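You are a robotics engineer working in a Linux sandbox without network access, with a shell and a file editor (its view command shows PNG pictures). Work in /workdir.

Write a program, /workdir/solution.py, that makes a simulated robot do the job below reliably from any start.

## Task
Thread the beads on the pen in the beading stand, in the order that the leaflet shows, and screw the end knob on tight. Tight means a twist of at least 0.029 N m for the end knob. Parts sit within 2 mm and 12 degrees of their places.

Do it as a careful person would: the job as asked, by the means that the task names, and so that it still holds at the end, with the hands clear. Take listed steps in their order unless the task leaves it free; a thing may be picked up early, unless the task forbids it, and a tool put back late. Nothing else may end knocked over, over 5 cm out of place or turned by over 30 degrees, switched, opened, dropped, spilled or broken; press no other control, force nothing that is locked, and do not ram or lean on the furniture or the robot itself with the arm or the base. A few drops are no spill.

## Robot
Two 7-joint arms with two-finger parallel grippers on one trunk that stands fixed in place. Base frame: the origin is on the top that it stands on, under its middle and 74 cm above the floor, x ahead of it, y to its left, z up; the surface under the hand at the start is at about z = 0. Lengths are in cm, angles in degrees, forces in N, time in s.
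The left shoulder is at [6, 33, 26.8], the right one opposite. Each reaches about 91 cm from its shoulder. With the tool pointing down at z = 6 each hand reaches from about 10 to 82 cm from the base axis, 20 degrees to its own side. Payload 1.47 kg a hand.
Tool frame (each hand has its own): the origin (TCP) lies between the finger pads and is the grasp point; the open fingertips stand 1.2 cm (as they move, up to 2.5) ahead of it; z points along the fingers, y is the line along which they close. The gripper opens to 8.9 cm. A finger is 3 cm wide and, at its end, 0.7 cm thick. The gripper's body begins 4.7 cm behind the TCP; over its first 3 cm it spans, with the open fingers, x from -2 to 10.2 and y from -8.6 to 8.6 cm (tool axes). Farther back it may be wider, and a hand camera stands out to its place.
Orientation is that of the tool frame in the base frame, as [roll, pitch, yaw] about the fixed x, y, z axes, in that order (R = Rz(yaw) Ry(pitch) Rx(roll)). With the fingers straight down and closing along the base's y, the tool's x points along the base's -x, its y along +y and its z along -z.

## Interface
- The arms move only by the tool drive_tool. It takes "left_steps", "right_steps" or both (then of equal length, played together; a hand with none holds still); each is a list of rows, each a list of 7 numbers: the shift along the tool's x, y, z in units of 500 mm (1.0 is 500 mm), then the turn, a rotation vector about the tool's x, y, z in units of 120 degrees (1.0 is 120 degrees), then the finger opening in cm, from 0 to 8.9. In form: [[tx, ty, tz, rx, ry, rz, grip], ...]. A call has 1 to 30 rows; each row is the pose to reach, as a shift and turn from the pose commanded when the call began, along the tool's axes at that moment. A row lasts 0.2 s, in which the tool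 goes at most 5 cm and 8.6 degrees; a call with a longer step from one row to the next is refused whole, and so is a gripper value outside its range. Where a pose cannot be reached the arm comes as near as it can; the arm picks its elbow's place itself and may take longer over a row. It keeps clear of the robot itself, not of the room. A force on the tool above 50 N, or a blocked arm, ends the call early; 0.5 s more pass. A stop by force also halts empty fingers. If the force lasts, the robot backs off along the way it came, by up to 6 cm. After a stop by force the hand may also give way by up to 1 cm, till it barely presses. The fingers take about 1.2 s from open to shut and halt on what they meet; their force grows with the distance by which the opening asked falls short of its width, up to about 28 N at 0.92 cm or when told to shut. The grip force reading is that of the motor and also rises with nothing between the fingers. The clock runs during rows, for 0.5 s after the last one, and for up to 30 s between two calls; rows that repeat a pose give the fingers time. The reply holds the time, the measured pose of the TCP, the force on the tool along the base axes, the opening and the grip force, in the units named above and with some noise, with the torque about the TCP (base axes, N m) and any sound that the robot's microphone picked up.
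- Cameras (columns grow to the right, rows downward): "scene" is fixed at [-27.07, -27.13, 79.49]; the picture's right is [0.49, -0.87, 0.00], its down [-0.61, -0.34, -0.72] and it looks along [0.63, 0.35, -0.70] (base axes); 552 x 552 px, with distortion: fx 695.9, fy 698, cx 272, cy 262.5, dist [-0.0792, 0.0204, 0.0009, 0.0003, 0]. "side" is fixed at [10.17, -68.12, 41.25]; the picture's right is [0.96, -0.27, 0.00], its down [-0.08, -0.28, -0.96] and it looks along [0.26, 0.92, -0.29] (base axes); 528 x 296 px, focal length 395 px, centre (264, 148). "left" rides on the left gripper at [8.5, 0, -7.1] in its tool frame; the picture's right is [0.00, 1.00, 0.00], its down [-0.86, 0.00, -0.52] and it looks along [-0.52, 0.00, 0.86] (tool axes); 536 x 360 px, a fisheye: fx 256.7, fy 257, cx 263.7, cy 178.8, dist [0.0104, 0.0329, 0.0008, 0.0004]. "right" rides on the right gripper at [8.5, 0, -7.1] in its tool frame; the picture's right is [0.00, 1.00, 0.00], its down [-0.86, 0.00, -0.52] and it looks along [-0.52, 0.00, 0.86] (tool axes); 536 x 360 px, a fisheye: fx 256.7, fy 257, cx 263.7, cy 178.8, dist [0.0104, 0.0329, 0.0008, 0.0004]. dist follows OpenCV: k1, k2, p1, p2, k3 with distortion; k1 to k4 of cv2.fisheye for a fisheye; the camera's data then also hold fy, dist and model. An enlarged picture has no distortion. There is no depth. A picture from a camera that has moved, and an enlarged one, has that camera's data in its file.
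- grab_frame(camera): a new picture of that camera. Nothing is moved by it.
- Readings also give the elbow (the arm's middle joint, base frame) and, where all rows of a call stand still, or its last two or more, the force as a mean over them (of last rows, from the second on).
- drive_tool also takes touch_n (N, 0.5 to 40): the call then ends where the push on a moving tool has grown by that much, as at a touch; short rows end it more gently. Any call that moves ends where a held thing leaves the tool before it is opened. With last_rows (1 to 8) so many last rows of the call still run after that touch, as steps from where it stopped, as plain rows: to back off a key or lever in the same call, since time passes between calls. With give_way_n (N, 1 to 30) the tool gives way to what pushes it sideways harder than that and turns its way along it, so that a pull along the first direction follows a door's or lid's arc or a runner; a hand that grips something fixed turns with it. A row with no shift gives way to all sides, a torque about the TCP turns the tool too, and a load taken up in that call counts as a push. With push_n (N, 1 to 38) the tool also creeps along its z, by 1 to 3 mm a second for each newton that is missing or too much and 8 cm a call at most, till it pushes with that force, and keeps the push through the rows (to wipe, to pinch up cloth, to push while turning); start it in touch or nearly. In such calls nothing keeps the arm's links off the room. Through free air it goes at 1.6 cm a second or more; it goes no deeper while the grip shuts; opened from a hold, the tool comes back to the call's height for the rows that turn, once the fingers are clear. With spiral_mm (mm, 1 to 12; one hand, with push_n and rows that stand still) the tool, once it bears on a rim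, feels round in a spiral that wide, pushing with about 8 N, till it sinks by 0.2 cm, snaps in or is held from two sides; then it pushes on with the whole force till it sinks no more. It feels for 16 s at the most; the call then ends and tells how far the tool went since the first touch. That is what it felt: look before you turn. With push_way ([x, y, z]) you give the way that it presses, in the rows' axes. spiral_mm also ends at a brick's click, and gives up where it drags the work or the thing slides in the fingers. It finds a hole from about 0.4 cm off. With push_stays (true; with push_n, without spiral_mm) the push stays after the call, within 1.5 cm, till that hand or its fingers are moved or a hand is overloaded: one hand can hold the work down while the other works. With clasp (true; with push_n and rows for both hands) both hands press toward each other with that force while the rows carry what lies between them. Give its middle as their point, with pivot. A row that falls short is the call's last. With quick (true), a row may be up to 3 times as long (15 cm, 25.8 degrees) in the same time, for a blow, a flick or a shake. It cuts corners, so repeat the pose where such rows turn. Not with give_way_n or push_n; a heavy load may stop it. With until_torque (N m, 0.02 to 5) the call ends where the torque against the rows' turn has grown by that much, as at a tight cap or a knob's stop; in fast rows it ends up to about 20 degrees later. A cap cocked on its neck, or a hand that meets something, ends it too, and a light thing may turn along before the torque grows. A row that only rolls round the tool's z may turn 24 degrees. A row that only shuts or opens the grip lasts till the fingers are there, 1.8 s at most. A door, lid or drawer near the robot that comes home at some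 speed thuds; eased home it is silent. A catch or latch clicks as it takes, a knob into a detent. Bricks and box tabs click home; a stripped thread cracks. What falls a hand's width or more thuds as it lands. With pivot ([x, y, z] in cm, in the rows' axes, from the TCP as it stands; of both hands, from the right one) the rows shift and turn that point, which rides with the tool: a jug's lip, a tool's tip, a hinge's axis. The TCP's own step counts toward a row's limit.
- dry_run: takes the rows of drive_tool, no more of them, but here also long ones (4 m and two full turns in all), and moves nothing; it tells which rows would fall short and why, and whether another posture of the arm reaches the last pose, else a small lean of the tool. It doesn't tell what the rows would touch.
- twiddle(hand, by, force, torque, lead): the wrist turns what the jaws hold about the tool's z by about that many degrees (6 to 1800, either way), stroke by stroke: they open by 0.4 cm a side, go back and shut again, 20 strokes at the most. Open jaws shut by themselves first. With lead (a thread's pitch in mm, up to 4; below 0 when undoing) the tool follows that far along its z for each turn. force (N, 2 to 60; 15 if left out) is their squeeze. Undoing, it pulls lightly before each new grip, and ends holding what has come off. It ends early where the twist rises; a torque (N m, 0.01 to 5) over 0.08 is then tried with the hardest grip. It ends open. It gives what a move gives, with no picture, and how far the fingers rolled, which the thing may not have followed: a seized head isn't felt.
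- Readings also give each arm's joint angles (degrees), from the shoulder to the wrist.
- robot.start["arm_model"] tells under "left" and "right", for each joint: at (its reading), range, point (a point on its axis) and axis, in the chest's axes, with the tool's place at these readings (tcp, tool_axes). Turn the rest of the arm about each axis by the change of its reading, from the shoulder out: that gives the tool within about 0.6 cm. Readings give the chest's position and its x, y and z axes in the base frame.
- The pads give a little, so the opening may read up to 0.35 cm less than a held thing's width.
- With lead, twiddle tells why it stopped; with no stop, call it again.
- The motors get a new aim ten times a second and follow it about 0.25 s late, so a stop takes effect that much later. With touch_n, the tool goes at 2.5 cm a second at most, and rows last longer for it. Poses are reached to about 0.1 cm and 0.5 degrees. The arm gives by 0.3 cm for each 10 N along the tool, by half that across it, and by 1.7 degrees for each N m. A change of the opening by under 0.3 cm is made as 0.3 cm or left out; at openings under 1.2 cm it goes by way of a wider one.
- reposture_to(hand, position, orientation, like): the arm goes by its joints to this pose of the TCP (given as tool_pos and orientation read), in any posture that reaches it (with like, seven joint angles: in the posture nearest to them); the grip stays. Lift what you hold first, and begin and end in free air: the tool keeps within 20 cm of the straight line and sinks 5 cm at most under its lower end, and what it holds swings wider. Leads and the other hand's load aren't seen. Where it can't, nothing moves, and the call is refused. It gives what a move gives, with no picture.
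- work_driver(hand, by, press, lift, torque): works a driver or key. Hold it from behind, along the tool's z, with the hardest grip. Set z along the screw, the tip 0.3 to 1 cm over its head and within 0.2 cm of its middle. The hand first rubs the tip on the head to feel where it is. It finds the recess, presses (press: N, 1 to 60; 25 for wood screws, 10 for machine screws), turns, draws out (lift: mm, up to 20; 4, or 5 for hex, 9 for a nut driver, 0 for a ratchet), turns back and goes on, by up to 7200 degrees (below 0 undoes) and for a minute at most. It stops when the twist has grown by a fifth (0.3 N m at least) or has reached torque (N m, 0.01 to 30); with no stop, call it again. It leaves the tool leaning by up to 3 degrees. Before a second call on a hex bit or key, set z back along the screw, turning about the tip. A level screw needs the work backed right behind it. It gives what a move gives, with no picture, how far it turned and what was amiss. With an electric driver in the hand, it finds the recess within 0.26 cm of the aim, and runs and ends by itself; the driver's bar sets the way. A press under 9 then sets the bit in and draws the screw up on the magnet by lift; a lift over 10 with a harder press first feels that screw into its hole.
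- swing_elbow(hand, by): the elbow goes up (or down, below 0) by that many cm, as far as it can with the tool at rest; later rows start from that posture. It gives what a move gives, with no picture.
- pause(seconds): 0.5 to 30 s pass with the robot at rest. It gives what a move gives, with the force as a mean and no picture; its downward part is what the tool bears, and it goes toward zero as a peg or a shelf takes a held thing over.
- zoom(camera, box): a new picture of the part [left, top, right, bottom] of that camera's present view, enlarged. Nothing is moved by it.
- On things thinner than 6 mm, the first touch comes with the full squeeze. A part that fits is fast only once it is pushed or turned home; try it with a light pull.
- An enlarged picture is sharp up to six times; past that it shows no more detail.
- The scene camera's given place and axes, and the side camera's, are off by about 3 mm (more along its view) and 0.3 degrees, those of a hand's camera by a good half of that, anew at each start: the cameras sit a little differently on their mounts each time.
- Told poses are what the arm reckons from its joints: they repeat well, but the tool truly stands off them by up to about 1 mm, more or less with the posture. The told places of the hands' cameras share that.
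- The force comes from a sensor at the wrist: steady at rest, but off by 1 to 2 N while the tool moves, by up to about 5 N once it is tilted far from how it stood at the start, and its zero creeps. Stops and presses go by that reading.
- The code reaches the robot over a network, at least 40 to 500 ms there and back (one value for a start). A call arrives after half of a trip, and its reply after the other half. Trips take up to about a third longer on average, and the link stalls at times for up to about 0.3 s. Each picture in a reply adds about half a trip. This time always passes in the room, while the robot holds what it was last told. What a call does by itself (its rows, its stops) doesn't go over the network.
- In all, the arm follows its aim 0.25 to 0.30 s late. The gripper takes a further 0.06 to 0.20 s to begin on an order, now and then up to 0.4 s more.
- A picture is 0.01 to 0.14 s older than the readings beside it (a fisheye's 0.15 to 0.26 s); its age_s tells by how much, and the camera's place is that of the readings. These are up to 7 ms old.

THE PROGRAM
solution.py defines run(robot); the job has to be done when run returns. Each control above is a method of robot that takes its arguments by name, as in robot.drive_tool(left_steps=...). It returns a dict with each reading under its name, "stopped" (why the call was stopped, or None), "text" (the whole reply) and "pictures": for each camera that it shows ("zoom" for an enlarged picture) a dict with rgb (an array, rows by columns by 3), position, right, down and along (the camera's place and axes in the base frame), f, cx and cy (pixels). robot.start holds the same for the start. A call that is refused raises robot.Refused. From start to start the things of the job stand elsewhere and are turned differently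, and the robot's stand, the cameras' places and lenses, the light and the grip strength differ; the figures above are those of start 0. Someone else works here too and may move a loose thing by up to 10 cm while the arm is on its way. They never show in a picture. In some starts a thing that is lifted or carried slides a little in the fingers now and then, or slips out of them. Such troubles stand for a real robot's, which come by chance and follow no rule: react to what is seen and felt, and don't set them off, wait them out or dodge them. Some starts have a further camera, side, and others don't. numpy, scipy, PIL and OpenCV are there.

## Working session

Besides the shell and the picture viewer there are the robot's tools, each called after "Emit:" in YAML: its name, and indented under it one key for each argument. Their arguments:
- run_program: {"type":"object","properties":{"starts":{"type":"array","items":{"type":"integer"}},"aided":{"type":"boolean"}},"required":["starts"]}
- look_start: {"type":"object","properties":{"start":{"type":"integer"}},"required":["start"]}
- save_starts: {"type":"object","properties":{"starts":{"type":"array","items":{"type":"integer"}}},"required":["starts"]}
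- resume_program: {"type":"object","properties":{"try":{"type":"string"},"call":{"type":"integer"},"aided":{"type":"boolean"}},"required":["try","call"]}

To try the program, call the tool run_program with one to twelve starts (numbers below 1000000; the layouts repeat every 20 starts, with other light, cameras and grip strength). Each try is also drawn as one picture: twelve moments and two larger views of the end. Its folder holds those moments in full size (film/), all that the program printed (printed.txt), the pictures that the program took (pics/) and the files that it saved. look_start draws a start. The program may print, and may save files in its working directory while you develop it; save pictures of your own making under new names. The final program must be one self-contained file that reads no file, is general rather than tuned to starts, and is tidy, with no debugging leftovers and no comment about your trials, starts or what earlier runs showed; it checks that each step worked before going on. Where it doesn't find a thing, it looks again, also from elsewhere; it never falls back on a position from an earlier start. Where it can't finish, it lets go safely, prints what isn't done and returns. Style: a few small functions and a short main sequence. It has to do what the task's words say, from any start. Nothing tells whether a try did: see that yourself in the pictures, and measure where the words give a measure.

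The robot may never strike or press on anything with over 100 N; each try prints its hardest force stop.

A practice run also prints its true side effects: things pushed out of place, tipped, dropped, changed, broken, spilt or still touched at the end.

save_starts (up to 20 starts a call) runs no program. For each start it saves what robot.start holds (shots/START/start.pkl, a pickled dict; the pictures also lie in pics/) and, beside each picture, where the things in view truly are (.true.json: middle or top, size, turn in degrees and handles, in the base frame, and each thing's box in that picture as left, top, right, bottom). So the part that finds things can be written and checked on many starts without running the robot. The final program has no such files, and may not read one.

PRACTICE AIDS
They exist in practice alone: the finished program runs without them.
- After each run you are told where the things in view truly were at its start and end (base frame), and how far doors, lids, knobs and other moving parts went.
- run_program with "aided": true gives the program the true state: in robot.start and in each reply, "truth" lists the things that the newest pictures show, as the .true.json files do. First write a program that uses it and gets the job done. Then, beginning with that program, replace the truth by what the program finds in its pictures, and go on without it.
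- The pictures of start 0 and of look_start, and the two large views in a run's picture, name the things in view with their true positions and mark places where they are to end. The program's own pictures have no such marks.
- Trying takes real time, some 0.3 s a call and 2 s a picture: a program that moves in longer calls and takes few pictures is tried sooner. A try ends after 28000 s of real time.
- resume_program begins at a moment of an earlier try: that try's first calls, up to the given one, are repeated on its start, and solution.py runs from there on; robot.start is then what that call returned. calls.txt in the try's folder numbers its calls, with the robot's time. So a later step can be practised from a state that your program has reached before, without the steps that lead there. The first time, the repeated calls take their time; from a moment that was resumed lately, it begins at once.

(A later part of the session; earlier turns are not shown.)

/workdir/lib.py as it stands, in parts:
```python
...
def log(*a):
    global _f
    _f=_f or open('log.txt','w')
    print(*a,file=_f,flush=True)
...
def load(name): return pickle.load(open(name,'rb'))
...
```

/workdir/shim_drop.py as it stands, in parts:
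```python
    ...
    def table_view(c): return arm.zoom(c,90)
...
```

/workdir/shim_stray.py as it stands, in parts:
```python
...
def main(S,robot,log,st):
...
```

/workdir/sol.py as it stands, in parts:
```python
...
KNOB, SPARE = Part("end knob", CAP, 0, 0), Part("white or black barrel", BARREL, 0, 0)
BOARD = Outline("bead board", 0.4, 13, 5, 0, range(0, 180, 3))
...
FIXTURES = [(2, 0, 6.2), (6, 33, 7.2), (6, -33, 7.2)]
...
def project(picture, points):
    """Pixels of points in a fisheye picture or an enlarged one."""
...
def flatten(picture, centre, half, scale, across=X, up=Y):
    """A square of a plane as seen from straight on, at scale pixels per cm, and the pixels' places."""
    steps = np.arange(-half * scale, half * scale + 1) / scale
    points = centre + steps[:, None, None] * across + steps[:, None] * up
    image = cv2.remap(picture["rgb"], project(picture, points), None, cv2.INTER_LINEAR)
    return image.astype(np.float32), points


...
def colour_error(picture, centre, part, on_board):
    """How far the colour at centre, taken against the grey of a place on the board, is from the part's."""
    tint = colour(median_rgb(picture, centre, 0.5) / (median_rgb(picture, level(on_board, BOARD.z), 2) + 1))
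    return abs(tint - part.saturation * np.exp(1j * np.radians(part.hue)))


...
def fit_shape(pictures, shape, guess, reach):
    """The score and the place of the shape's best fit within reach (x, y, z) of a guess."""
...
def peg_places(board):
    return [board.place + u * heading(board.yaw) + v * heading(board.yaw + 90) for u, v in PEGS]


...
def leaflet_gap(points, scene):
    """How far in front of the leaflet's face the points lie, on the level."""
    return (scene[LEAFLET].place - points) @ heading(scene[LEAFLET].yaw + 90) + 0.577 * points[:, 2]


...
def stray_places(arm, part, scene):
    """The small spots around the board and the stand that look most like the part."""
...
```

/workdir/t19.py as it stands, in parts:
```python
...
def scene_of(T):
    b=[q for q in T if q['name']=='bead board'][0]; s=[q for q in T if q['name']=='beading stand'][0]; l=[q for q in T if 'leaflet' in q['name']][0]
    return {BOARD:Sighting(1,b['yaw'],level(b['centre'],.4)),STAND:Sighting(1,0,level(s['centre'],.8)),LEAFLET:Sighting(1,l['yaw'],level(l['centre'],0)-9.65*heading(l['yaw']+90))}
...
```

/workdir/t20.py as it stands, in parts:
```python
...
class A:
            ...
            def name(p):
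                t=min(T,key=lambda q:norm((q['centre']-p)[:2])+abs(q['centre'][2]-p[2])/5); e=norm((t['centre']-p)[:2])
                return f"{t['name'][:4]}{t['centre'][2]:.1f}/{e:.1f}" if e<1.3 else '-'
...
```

```bash
cd /workdir; cat t20.py; cat t19.py | head -30; ls runs/028*/z runs/029*/z | grep -c "stray_places.pkl"
```

```text
from t19 import *
class A:
    def __init__(s,c): s.c=c
    def zoom(s,*a): return s.c
for d in sorted(glob.glob('runs/028*')):
    T=sum([load(f)['truth'] for f in sorted(glob.glob(d+'/z/*main.pkl'))],[]); scene=scene_of(T)
    for f in sorted(glob.glob(d+'/z/*table_view.pkl'))[:3:2]:
        c=load(f); t0=time.time(); out=[]
        for part in BEADS[:6]+[KNOB]:
            P=stray_places(A(c),part,scene)
            def name(p):
                t=min(T,key=lambda q:norm((q['centre']-p)[:2])+abs(q['centre'][2]-p[2])/5); e=norm((t['centre']-p)[:2])
                return f"{t['name'][:4]}{t['centre'][2]:.1f}/{e:.1f}" if e<1.3 else '-'
            out.append(f"   {part.name:12}"+' '.join(name(p).ljust(12) for p in P))
        print(f,round(time.time()-t0)); print('\n'.join(out),flush=True)
from lib import load
import glob,sys,re,time
import sol
from sol import *
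np.set_printoptions(suppress=True,precision=2,linewidth=220,sign=' ',floatmode='fixed')
def scene_of(T):
    b=[q for q in T if q['name']=='bead board'][0]; s=[q for q in T if q['name']=='beading stand'][0]; l=[q for q in T if 'leaflet' in q['name']][0]
    return {BOARD:Sighting(1,b['yaw'],level(b['centre'],.4)),STAND:Sighting(1,0,level(s['centre'],.8)),LEAFLET:Sighting(1,l['yaw'],level(l['centre'],0)-9.65*heading(l['yaw']+90))}
if __name__=='__main__':
  for d in sorted(glob.glob('runs/028*')):
    g=sorted(glob.glob(d+'/z/*close_view.pkl')); T=sum([load(f)['truth'] for f in sorted(glob.glob(d+'/z/*main.pkl'))],[]); scene=scene_of(T)
    for k in range(0,len(g)-1,2):
        f=g[k]; cs=[load(f),load(g[k+1])]; G=cs[0]['args'][0]
        t=min(cs[0]['truth'],key=lambda q:norm(q['centre']-G))
        if 'ball' in t['name']: part=BEADS[4]
        elif 'knob' in t['name']: part=KNOB
        elif 'spacer' in t['name']: part=BEADS[5]
        else: part=min(BEADS[:4],key=lambda b:hue_error(cs[0],G,b))
        t0=time.time(); _,rough=fit_shape(cs,part.shape,level(G+[.3,-.2,0],.6+part.shape.height/2),(1,1,1)); r=fit_lie(cs,part.shape,rough,ground(rough,scene),.4)
        print(f[14:17],f[20:23],part.name.ljust(12),G,t['tilt'],t['yaw'],'-> rough',rough-G,f'{r[0]:.2f}',r[1]-G,r[2:],'hue',[round(hue_error(c,r[1],part)) for c in cs],round(time.time()-t0),flush=True)
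22
```

```bash
cd /workdir; cat > t21.py <<'E'
from t19 import *
ims=[]
for d in sorted(glob.glob('runs/029*')):
    fs=sorted(glob.glob(d+'/z/*stray_places.pkl'))
    for f in fs[:1]+fs[-1:]:
        c=load(f); im=c['rgb'].copy()
        for q in c['truth']:
            if 'knob' in q['name']:
                u,v=project(c,np.array([q['centre']]))[0]; cv2.circle(im,(int(u),int(v)),16,(255,0,0),1); print(f,q['centre'],q['tilt'],im.shape)
        ims.append(cv2.resize(im,(480,480),interpolation=cv2.INTER_AREA))
cv2.imwrite('v/strays.jpg',np.vstack([np.hstack(ims[i:i+4]) for i in (0,4,8)])[:,:,::-1])
E
python3 t21.py
```

```text
runs/029_start201/z/017_stray_places.pkl [29.5, 2.1, 0.6] 90 (536, 536, 3)
runs/029_start201/z/037_stray_places.pkl [29.3, 14.4, 0.6] 90 (536, 536, 3)
runs/029_start213/z/016_stray_places.pkl [29.8, 13.9, 0.6] 90 (536, 536, 3)
runs/029_start213/z/021_stray_places.pkl [35.2, 12.0, 0.7] 0 (536, 536, 3)
runs/029_start214/z/017_stray_places.pkl [33.3, -4.4, 2.9] 0 (536, 536, 3)
runs/029_start214/z/043_stray_places.pkl [39.5, 8.7, 0.6] 90 (536, 536, 3)
runs/029_start215/z/016_stray_places.pkl [8.7, 14.9, 0.6] 90 (536, 536, 3)
runs/029_start215/z/021_stray_places.pkl [15.1, 15.7, 0.7] 0 (536, 536, 3)
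runs/029_start216/z/014_stray_places.pkl [16.9, 4.7, 2.0] 90 (536, 536, 3)
runs/029_start216/z/029_stray_places.pkl [16.9, 4.7, 2.0] 90 (536, 536, 3)
runs/029_start218/z/016_stray_places.pkl [28.4, 13.7, 0.6] 90 (536, 536, 3)
runs/029_start218/z/031_stray_places.pkl [28.4, 13.7, 0.6] 90 (536, 536, 3)
```

View /workdir/v/strays.jpg

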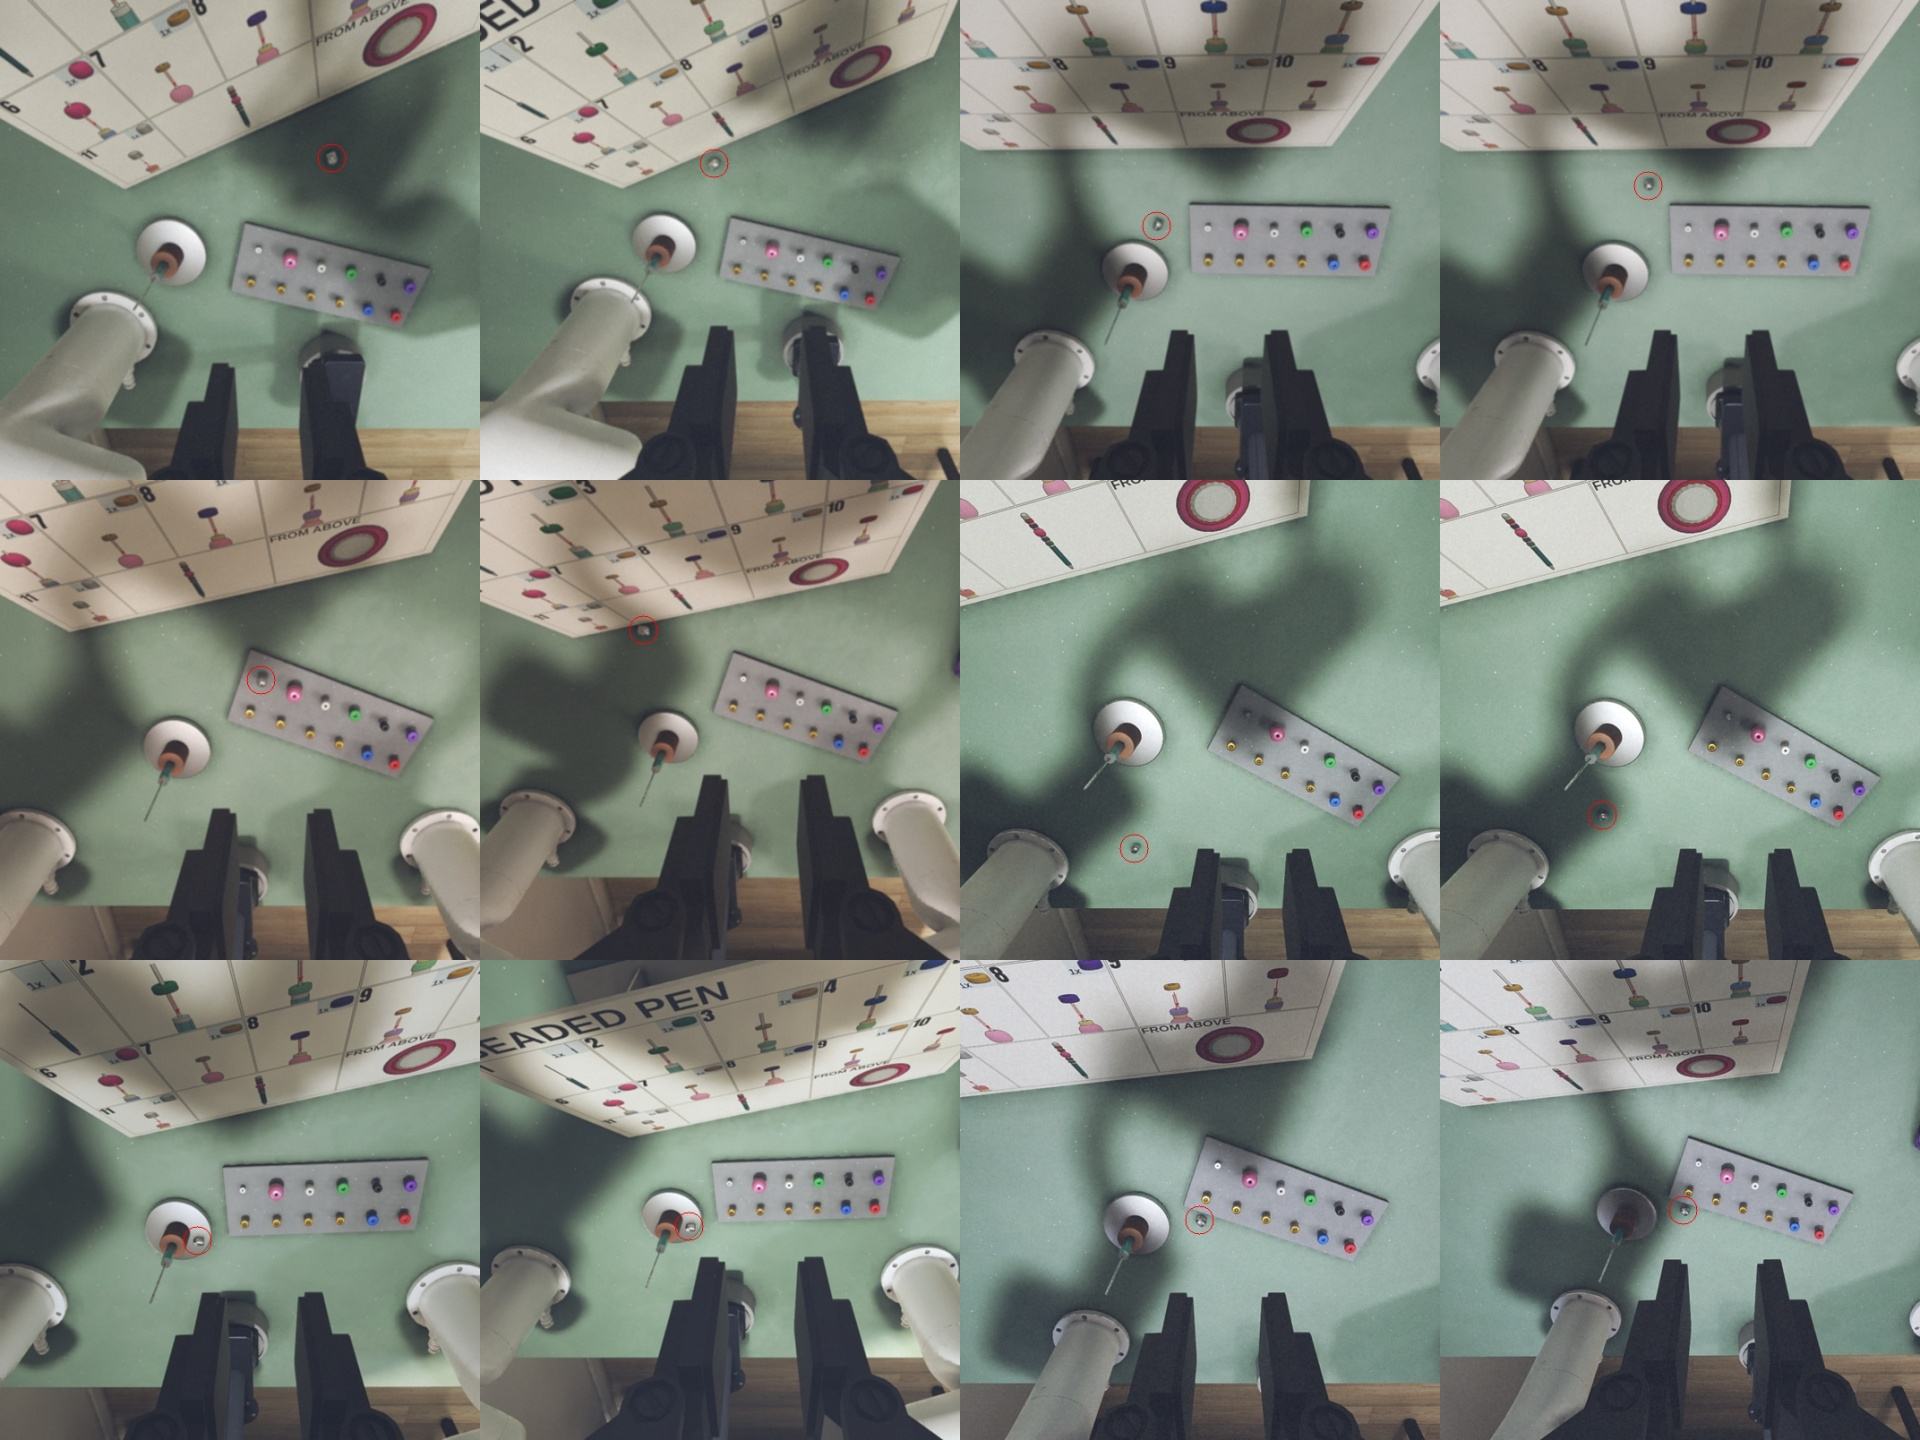

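```bash
cd /workdir; cat > t22.py <<'E'
from t19 import *
import pickle
from multiprocessing import Pool
def feats(a):
    f,scene,T=a; picture=load(f); part=KNOB; middle=picture['args'][0].copy(); middle[2]=1.0
    image, points = flatten(picture, middle, 32, 8)
    L=np.log(image + 8); bg=np.log(cv2.medianBlur(np.uint8(image), 31) + 8.0)
    contrast = norm(L - bg, axis=2)
    g3,g8=cv2.GaussianBlur(contrast, (0, 0), 3), cv2.GaussianBlur(contrast, (0, 0), 8)
    blobs = g3-g8
    m=(blobs == cv2.dilate(blobs, np.ones((9, 9)))) & (blobs > 0.04)
    rows=[]
    for spot,b,s8,rgb in zip(points[m],blobs[m],g8[m],np.exp(bg[m])):
        if leaflet_gap(spot[None],scene)[0]<-1 or spot[0]<4: continue
        score, centre = fit_shape([picture], part.shape, spot, (0.3, 0.3, 0))
        way=centre-picture['position']; top=centre+way/way[2]*(2.6-centre[2])
        peg=min(norm((top-p)[:2]) for p in peg_places(scene[BOARD]))
        fix=min(norm(spot[:2]-(x,y))-r for x,y,r in FIXTURES)
        true=min([norm((centre+way/way[2]*(q[2]-centre[2])-q)[:2]) for q in T]+[9])<0.9
        rows.append((true,score,b,s8,colour_error(picture, centre, part, scene[BOARD].place),peg,fix,leaflet_gap(spot[None],scene)[0],np.log(rgb)@[-.5,1,-.5],*centre[:2]))
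    return f,np.array(rows)
jobs=[]
for d in sorted(glob.glob('runs/029*')):
    for f in sorted(glob.glob(d+'/z/*stray_places.pkl')):
        c=load(f); T=[q['centre'] for q in c['truth'] if 'knob' in q['name'] and q['centre'][2]<2.4]
        if T: jobs.append((f,scene_of(c['truth']),T))
for d in sorted(glob.glob('runs/028*')):
    T=sum([load(f)['truth'] for f in sorted(glob.glob(d+'/z/*main.pkl'))],[]); scene=scene_of(T)
    for f in sorted(glob.glob(d+'/z/*table_view.pkl')):
        c=load(f); K=[q['centre'] for q in c['truth'] if 'knob' in q['name'] and q['centre'][2]<2.4]
        if K: jobs.append((f,scene,K))
if __name__=='__main__':
    R=Pool(4).map(feats,jobs); pickle.dump(R,open('v/feats.pkl','wb'))
    for f,r in R: print(f[5:23],len(r),r[r[:,0]>0][:,1:])
E
nproc; time python3 t22.py
```

```text
2Traceback (most recent call last):
  File "/workdir/t22.py", line 26, in <module>
    if T: jobs.append((f,scene_of(c['truth']),T))
                         ~~~~~~~~^^^^^^^^^^^^
  File "/workdir/t19.py", line 7, in scene_of
    b=[q for q in T if q['name']=='bead board'][0]; s=[q for q in T if q['name']=='beading stand'][0]; l=[q for q in T if 'leaflet' in q['name']][0]
      ~~~~~~~~~~~~~~~~~~~~~~~~~~~~~~~~~~~~~~~~~^^^
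IndexError: list index out of range

real	0m0.480s
user	0m0.651s
sys	0m0.032s
```

```bash
cd /workdir; sed -i "s|if T: jobs.append((f,scene_of(c\['truth'\]),T))|if T: jobs.append((f,scene_of(c['truth']+sum([load(g)['truth'] for g in sorted(glob.glob(d+'/z/*survey.pkl'))],[])),T))|; s/Pool(4)/Pool(2)/" t22.py; time python3 t22.py
```

```text
029_start201/z/017 79 [[  0.62   0.46   0.24   0.07  12.60  21.38   6.50   0.05  29.47   2.18]]
029_start201/z/022 78 [[  0.52   0.20   0.20   0.08  11.17  22.77   2.27   0.11  29.35  14.49]]
029_start201/z/027 81 [[  0.48   0.20   0.22   0.09  10.86  22.75   2.44   0.13  29.35  14.44]]
029_start201/z/032 76 [[  0.61   0.40   0.28   0.06  11.03  22.54   2.32   0.07  29.34  14.35]]
029_start201/z/037 74 [[  0.50   0.17   0.19   0.06  11.16  22.86   2.16   0.12  29.18  14.43]]
029_start213/z/016 81 [[  0.58   0.35   0.20   0.05   6.20  24.28   9.27   0.08  30.25  13.70]]
029_start213/z/021 77 [[  0.55   0.33   0.19   0.07   7.37  29.51   4.18   0.09  35.49  11.86]]
029_start214/z/028 94 [[  0.41   0.29   0.26   0.08  13.80  32.78   1.09   0.09  39.70   8.12]]
029_start214/z/033 92 []
029_start214/z/038 73 [[  0.55   0.29   0.30   0.09  14.29  32.15   1.73   0.04  39.43   8.60]]
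029_start214/z/043 91 [[  0.47   0.28   0.31   0.08  14.13  32.17   1.72   0.05  39.46   8.58]]
029_start215/z/016 82 [[  0.60   0.41   0.24   0.07  22.49  10.05  37.17   0.13   8.95  14.65]
 [  0.56   0.30   0.24   0.09  22.25  10.04  36.08   0.14   9.21  14.58]]
029_start215/z/021 90 [[  0.28   0.24   0.20   0.07  19.51  12.60  30.32   0.08  14.84  15.69]]
029_start216/z/014 84 [[  0.42   0.12   0.31   0.07   6.65   9.05  16.04   0.04  16.18   4.61]]
029_start216/z/019 86 [[  0.44   0.15   0.22   0.06   6.87   8.82  16.37   0.02  15.80   5.12]]
029_start216/z/024 85 [[  0.43   0.26   0.37   0.07   7.07   9.44  15.70   0.01  16.32   4.70]]
029_start216/z/029 82 [[  0.34   0.13   0.26   0.06   7.16   8.57  16.58   0.02  15.97   5.19]]
029_start218/z/016 92 [[  0.41   0.42   0.30   0.07   2.91  23.22  18.41   0.06  28.78  13.31]]
029_start218/z/021 93 [[  0.33   0.29   0.27   0.06   3.29  22.41  19.40   0.06  28.53  13.13]]
029_start218/z/026 102 [[  0.09   0.22   0.27   0.07   3.05  22.98  18.33   0.06  29.27  14.13]]
029_start218/z/031 89 [[  0.25   0.39   0.32   0.04   2.72  23.36  18.38   0.05  28.82  13.14]]
028_start205/z/043 67 [[  0.50   0.25   0.24   0.09   4.72  15.04   9.38   0.11  23.79  20.38]]
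028_start205/z/044 55 [[  0.54   0.25   0.25   0.11   4.71  15.00   9.42   0.11  23.71  20.39]]
028_start205/z/046 65 []
028_start205/z/047 63 []
028_start205/z/049 71 [[  0.53   0.24   0.23   0.09   5.17  14.62   9.63   0.10  23.65  20.59]]
028_start205/z/050 49 [[  0.53   0.23   0.22   0.08   5.14  14.62   9.54   0.10  23.63  20.56]]
028_start209/z/057 64 [[  0.32   0.35   0.24   0.09  10.40   0.59  32.27   0.11   4.35   6.64]]
028_start209/z/058 55 [[  0.42   0.34   0.24   0.13  10.39   0.68  32.23   0.12   4.36   6.76]]
028_start209/z/060 68 [[  0.41   0.40   0.25   0.08  10.90   0.26  32.48   0.11   4.00   6.25]]
028_start209/z/061 71 [[  0.45   0.40   0.25   0.08  10.91   0.19  32.56   0.11   3.99   6.27]]
028_start209/z/063 73 [[  0.34   0.34   0.23   0.11  10.68   1.00  32.45   0.11   4.29   6.82]]
028_start209/z/064 72 [[  0.39   0.31   0.22   0.13  10.63   0.98  32.40   0.11   4.35   6.74]]
028_start210/z/043 69 [[  0.60   0.25   0.23   0.07   5.56  17.12  21.96   0.13  24.10   6.67]]
028_start210/z/044 68 [[  0.59   0.26   0.23   0.09   5.56  16.98  22.10   0.12  24.09   6.67]]
028_start210/z/046 71 [[  0.43   0.24   0.19   0.06   4.91  16.76  22.32   0.11  24.00   6.51]]
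028_start210/z/047 80 [[  0.46   0.24   0.19   0.09   4.93  16.74  22.34   0.10  24.02   6.52]]
028_start210/z/049 78 [[  0.25   0.21   0.22   0.05   5.51  16.80  22.29   0.07  23.66   6.78]]
028_start210/z/050 72 [[  0.22   0.20   0.21   0.07   5.41  16.90  22.19   0.08  23.64   6.66]]
028_start211/z/045 71 [[  0.38   0.21   0.19   0.10   7.39  21.48  17.16   0.11  27.07  11.64]]
028_start211/z/046 71 []
028_start211/z/048 69 [[  0.40   0.13   0.35   0.07   6.79  21.36  17.28   0.11  26.98  11.60]]
028_start211/z/049 73 [[  0.09   0.26   0.42   0.08   7.59  22.37  16.32   0.11  27.39  12.32]]
028_start211/z/051 86 [[  0.18   0.35   0.41   0.14   8.49  22.34  16.23   0.03  27.40  12.48]]
028_start211/z/052 67 [[  0.18   0.36   0.42   0.17   8.50  22.34  16.23   0.04  27.41  12.48]]
real	0m15.344s
user	0m28.318s
sys	0m0.598s
```

```bash
cd /workdir; cat > t23.py <<'E'
import pickle,numpy as np
np.set_printoptions(suppress=True,precision=2,linewidth=220)
R=[(f,r) for f,r in pickle.load(open('v/feats.pkl','rb')) if r[:,0].any()]
def ev(name,fn):
    out=[]
    for f,r in R:
        t,score,b,s8,ce,peg,fix,lg,gr,x,y=r.T
        k=fn(score,b,s8,ce,peg,fix,lg,gr)-9*((peg<1.3)|(fix<0)|(lg<0.5))
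        out.append(int((k>k[t>0].max()).sum()))
    out=np.array(out); print(name.ljust(14),(out==0).sum(),(out<3).sum(),(out<5).sum(),len(out),' '.join(map(str,out)))
ev('cur',lambda s,b,s8,ce,*a:s-2*np.maximum(ce,.13))
for w in (0.5,1,2): ev(f'b{w}',lambda s,b,s8,ce,*a:s+w*b-2*np.maximum(ce,.13))
for w in (0.5,1,2): ev(f'iso{w}',lambda s,b,s8,ce,*a:s+w*b/(s8+.1)-2*np.maximum(ce,.13))
for w in (0.3,.6): ev(f'iso+g{w}',lambda s,b,s8,ce,peg,fix,lg,gr:s+.7*b/(s8+.1)+w*(gr>0.03)-2*np.maximum(ce,.13))
E
python3 t23.py
```

```text
cur            27 35 37 41 0 0 0 0 0 0 0 1 1 0 0 2 1 0 1 2 0 2 36 3 0 0 0 0 0 0 0 0 0 0 0 0 0 0 3 1 0 0 25 11 14
b0.5           6 23 32 41 0 1 1 0 1 2 2 4 1 0 3 8 7 2 1 6 4 4 19 5 1 0 0 2 0 1 2 1 3 2 2 1 3 2 10 4 3 3 11 13 5
b1             0 10 22 41 1 2 2 1 3 5 7 9 3 6 3 10 7 4 5 8 7 6 15 9 1 1 3 3 1 2 4 2 4 2 4 4 5 3 13 5 8 6 9 13 4
b2             0 3 11 41 2 3 3 2 3 9 11 12 5 9 6 11 13 7 6 22 9 6 14 11 6 5 9 6 2 3 4 3 5 3 6 5 6 6 19 9 13 12 11 14 4
iso0.5         2 18 25 41 1 1 2 2 1 2 2 8 1 7 3 8 9 5 6 10 6 4 20 10 1 0 3 1 0 1 3 2 3 2 2 2 4 2 13 4 8 9 26 18 9
iso1           0 9 16 41 1 1 3 2 1 8 8 10 6 10 4 10 23 7 9 24 8 4 21 11 4 3 8 1 1 2 3 2 4 2 5 5 6 5 15 7 13 22 27 20 9
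iso2           0 8 10 41 1 2 4 2 2 10 9 10 9 12 5 10 30 10 11 29 8 8 24 12 11 8 11 5 2 2 3 2 5 2 9 6 8 6 19 9 17 27 32 24 12
iso+g0.3       1 15 25 41 1 1 2 1 1 2 3 9 2 8 3 8 11 16 19 35 6 4 19 9 1 1 4 1 0 1 2 2 3 2 3 3 3 4 12 3 8 12 23 40 8
iso+g0.6       2 20 25 41 1 1 2 1 1 2 3 8 2 6 2 8 10 44 48 50 6 3 16 7 1 1 3 1 0 1 0 1 3 2 1 2 2 4 10 2 5 9 21 60 6
```

```bash
cd /workdir; grep -n "" runs/029_start215/log.txt | sed -n '/DROP/,$p' | grep -v "pic \|match_\|fit_" | cut -c1-170 | sed -n 1,46p
```

```text
83:DROP end knob [31.32  0.33 24.03] -37
84:pick>  end knob 
85:    #54 drive l t78.0 [30.8, 3.29, 23.98] [179.9, -0.2, -56.0] F [0.1, 0.0, 0.2] Tz 0.0 op 2.77 j [ 48 -16   2 132   1  64  -7]  
86:    #55 drive l t79.9 [35.59, -3.63, 40.95] [179.9, -0.2, -56.0] F [0.1, 0.0, 0.2] Tz 0.0 op 2.77 j [47  1  4 86  0 93 -5]  
87:    #56 repos l t81.8 [35.54, -3.58, 40.98] [-179.9, 0.2, 0.1] F [0.3, -0.3, 0.2] Tz 0.0 op 2.77 j [46  1  5 86  0 93 51]  
92:    #58 drive l t83.6 [35.53, -3.58, 40.99] [-179.9, 0.1, -0.1] F [0.3, -0.3, 0.0] Tz 0.0 op 2.16 j [46  1  5 86  0 93 51]  
93:    #59 drive l t84.7 [35.7, -3.32, 41.0] [-179.9, 0.1, -0.1] F [-0.1, -0.1, 0.1] Tz 0.0 op 2.16 j [46  1  4 86  0 93 51]  
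94:    #60 repos l t85.6 [35.69, -3.33, 41.0] [-179.9, 0.1, -0.1] F [0.0, -0.1, -0.1] Tz 0.0 op 2.16 j [46  1  4 86  0 93 51]  
100:  stray_places  end knob  = ([ 21.79 -18.56   1.3 ] [ 9.2  14.53  1.3 ] [24.63 15.51  1.3 ] [ 9.7  14.28  1.3 ])
101:TRUE {'name': 'end knob', 'centre': [8.7, 14.9, 0.6], 'size': [1.3, 1.3, 1.4], 'yaw': -127.0, 'tilt': 90, 'foot_top_z': [-0.2, 1.5]} rank [1]
102:    #64 drive l t90.6 [9.01, 14.64, 23.91] [-179.9, -0.4, -65.5] F [0.3, -0.5, 0.3] Tz -0.01 op 2.16 j [ 71 -64   7 160   6  84   8]  
103:  go_over  [  9.    14.7    5.   -65.69   0.  ] = True
104:  hover  [ 9.  14.7  5. ]  = True
105:    #65 drive l t91.8 [3.46, 12.26, 20.52] [-179.9, 0.2, -66.0] F [0.3, 0.0, 0.1] Tz -0.01 op 2.16 j [ 77 -59  17 162  15  76  16]  
107:    #67 drive l t93.7 [14.51, 17.21, 20.45] [179.6, 0.2, -65.4] F [0.3, 0.0, 0.1] Tz 0.0 op 2.16 j [ 64 -66  -2 166  -2  80  -2]  
109:    #69 drive l t95.2 [8.92, 14.73, 20.5] [-179.7, 0.0, -65.9] F [0.3, -0.2, 0.1] Tz 0.0 op 2.16 j [ 72 -65   8 165   7  79   8]  
112:  inspect_stray  end knob [ 9.  14.7  1.3]  = ([ 8.6  14.79  0.64] 90 320)
113:    #70 drive l t105.0 [8.93, 14.67, 23.99] [-179.9, -0.4, -65.4] F [0.2, -0.2, 0.1] Tz -0.01 op 2.16 j [ 71 -65   7 160   6  84   8]  
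114:    #72 drive l t107.0 [9.18, 14.41, 24.0] [179.9, 0.1, -40.2] F [0.2, -0.1, 0.1] Tz 0.0 op 2.16 j [ 63 -64  12 159  11  85  27]  
115:  go_over  [  9.14  14.34   2.6  -40.     0.  ] = True
116:    #73 drive l t116.4 [9.13, 14.35, 5.63] [-179.9, 0.2, -40.1] F [0.0, -0.3, 0.3] Tz 0.0 op 2.16 j [124 -71 -67 178 -67  72  82]  
117:    #74 drive l t118.7 [9.12, 14.34, 2.57] [-179.9, 0.2, -40.1] F [0.3, -0.2, 0.1] Tz -0.02 op 2.16 j [127 -64 -78 178 -77  64  85]  
118:    #75 drive l t119.9 [9.12, 14.33, 2.57] [-179.9, 0.2, -40.1] F [0.0, -0.1, 0.1] Tz -0.02 op 1.2 j [127 -64 -78 179 -77  64  85]  
119:    #76 drive l t121.8 [9.09, 14.36, 4.58] [179.7, -0.1, -39.6] F [0.0, -0.3, 0.0] Tz 0.0 op 1.2 j [124 -69 -71 179 -71  69  83]  
120:    #77 drive l t123.7 [8.99, 14.34, 23.98] [179.9, 0.0, -40.2] F [0.3, 0.2, 0.0] Tz -0.01 op 1.2 j [135 -78 -32 156 -31  98  83]  
121:  pick  end knob  = ([-0.69 -0.02  1.93] -90.000)
122:    #78 drive l t126.6 [10.79, 13.38, 24.05] [-179.2, -54.3, -40.5] F [0.2, 0.0, 0.1] Tz -0.02 op 1.2 j [140 -90  11 181 -42  98  96]  
123:    #79 drive l t128.2 [13.7, 13.11, 23.99] [179.7, -54.1, -39.8] F [0.0, 0.0, -0.2] Tz -0.02 op 2.44 j [ 167 -102   -7  181  -60  126  104]  SOUND [('heard', 'thud')
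124:    #80 drive l t131.1 [13.72, 13.07, 23.97] [-179.8, -0.4, -40.0] F [0.4, 0.0, 0.1] Tz -0.01 op 2.44 j [151 -92 -40 151 -45 114  90]  
125:    #81 pause l t133.8 [13.71, 13.07, 23.97] [-179.8, -0.4, -40.0] F [0.3, 0.1, 0.1] Tz -0.01 op 2.44 j [151 -92 -40 151 -45 114  90]  
126:DROP end knob [10.7  13.4  23.98] -54
127:pick>  end knob 
128:    #82 drive l t135.2 [13.71, 13.07, 23.96] [-179.8, -0.4, -40.0] F [0.2, 0.0, 0.0] Tz -0.01 op 2.77 j [151 -92 -40 151 -45 114  90]  
129:    #83 drive l t137.9 [35.76, -3.2, 40.98] [179.8, 0.0, -40.0] F [0.3, 0.0, -0.3] Tz 0.0 op 2.77 j [168 -53 -63  82 -53 116  48]  
130:    #84 repos l t141.1 [35.71, -3.3, 40.98] [179.9, 0.0, 0.2] F [0.2, -0.1, 0.3] Tz -0.01 op 2.77 j [57  0 -6 86  0 93 51]  
135:    #86 drive l t142.9 [35.64, -3.34, 41.0] [179.8, 0.0, 0.1] F [0.1, -0.2, 0.2] Tz -0.01 op 2.16 j [57  0 -6 86  0 93 51]  
136:    #87 drive l t144.2 [35.64, -3.36, 41.01] [-179.7, 0.0, 0.1] F [0.1, 0.0, 0.3] Tz 0.0 op 2.16 j [57  1 -6 86  0 94 51]  
137:    #88 repos l t145.2 [35.65, -3.33, 40.99] [179.9, 0.0, 0.1] F [0.2, 0.1, 0.3] Tz -0.01 op 2.16 j [57  0 -6 86  0 93 51]  
143:  stray_places  end knob  = ([ 21.78 -18.6    1.3 ] [24.65 15.48  1.3 ] [26.28 14.1   1.3 ] [8.34 3.93 1.3 ])
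144:TRUE {'name': 'end knob', 'centre': [15.1, 15.7, 0.7], 'size': [1.3, 1.3, 1.4], 'yaw': -137.0, 'tilt': 0, 'foot_top_z': [0.0, 1.4]} rank []
145:    #92 drive l t150.1 [15.42, 15.55, 23.98] [-179.8, -0.1, -61.8] F [0.4, 0.0, -0.1] Tz 0.0 op 2.16 j [ 69 -60  -5 158  -4  82   5]  
146:  go_over  [ 15.4   15.5    5.   -61.76   0.  ] = True
147:  hover  [15.4 15.5  5. ]  = True
148:    #93 drive l t151.4 [10.09, 12.74, 20.58] [180.0, 0.3, -61.8] F [0.4, 0.0, -0.1] Tz -0.01 op 2.16 j [ 75 -58   3 163   3  75  14]  
150:    #95 drive l t153.0 [20.7, 18.28, 20.46] [179.8, 0.0, -61.8] F [-0.3, -0.3, 0.2] Tz -0.01 op 2.16 j [ 62 -59 -14 163 -13  76  -4]  
152:    #97 drive l t154.5 [15.42, 15.55, 20.47] [-180.0, 0.1, -61.8] F [0.4, 0.1, 0.0] Tz 0.0 op 2.16 j [ 68 -60  -5 164  -4  76   5]  
```

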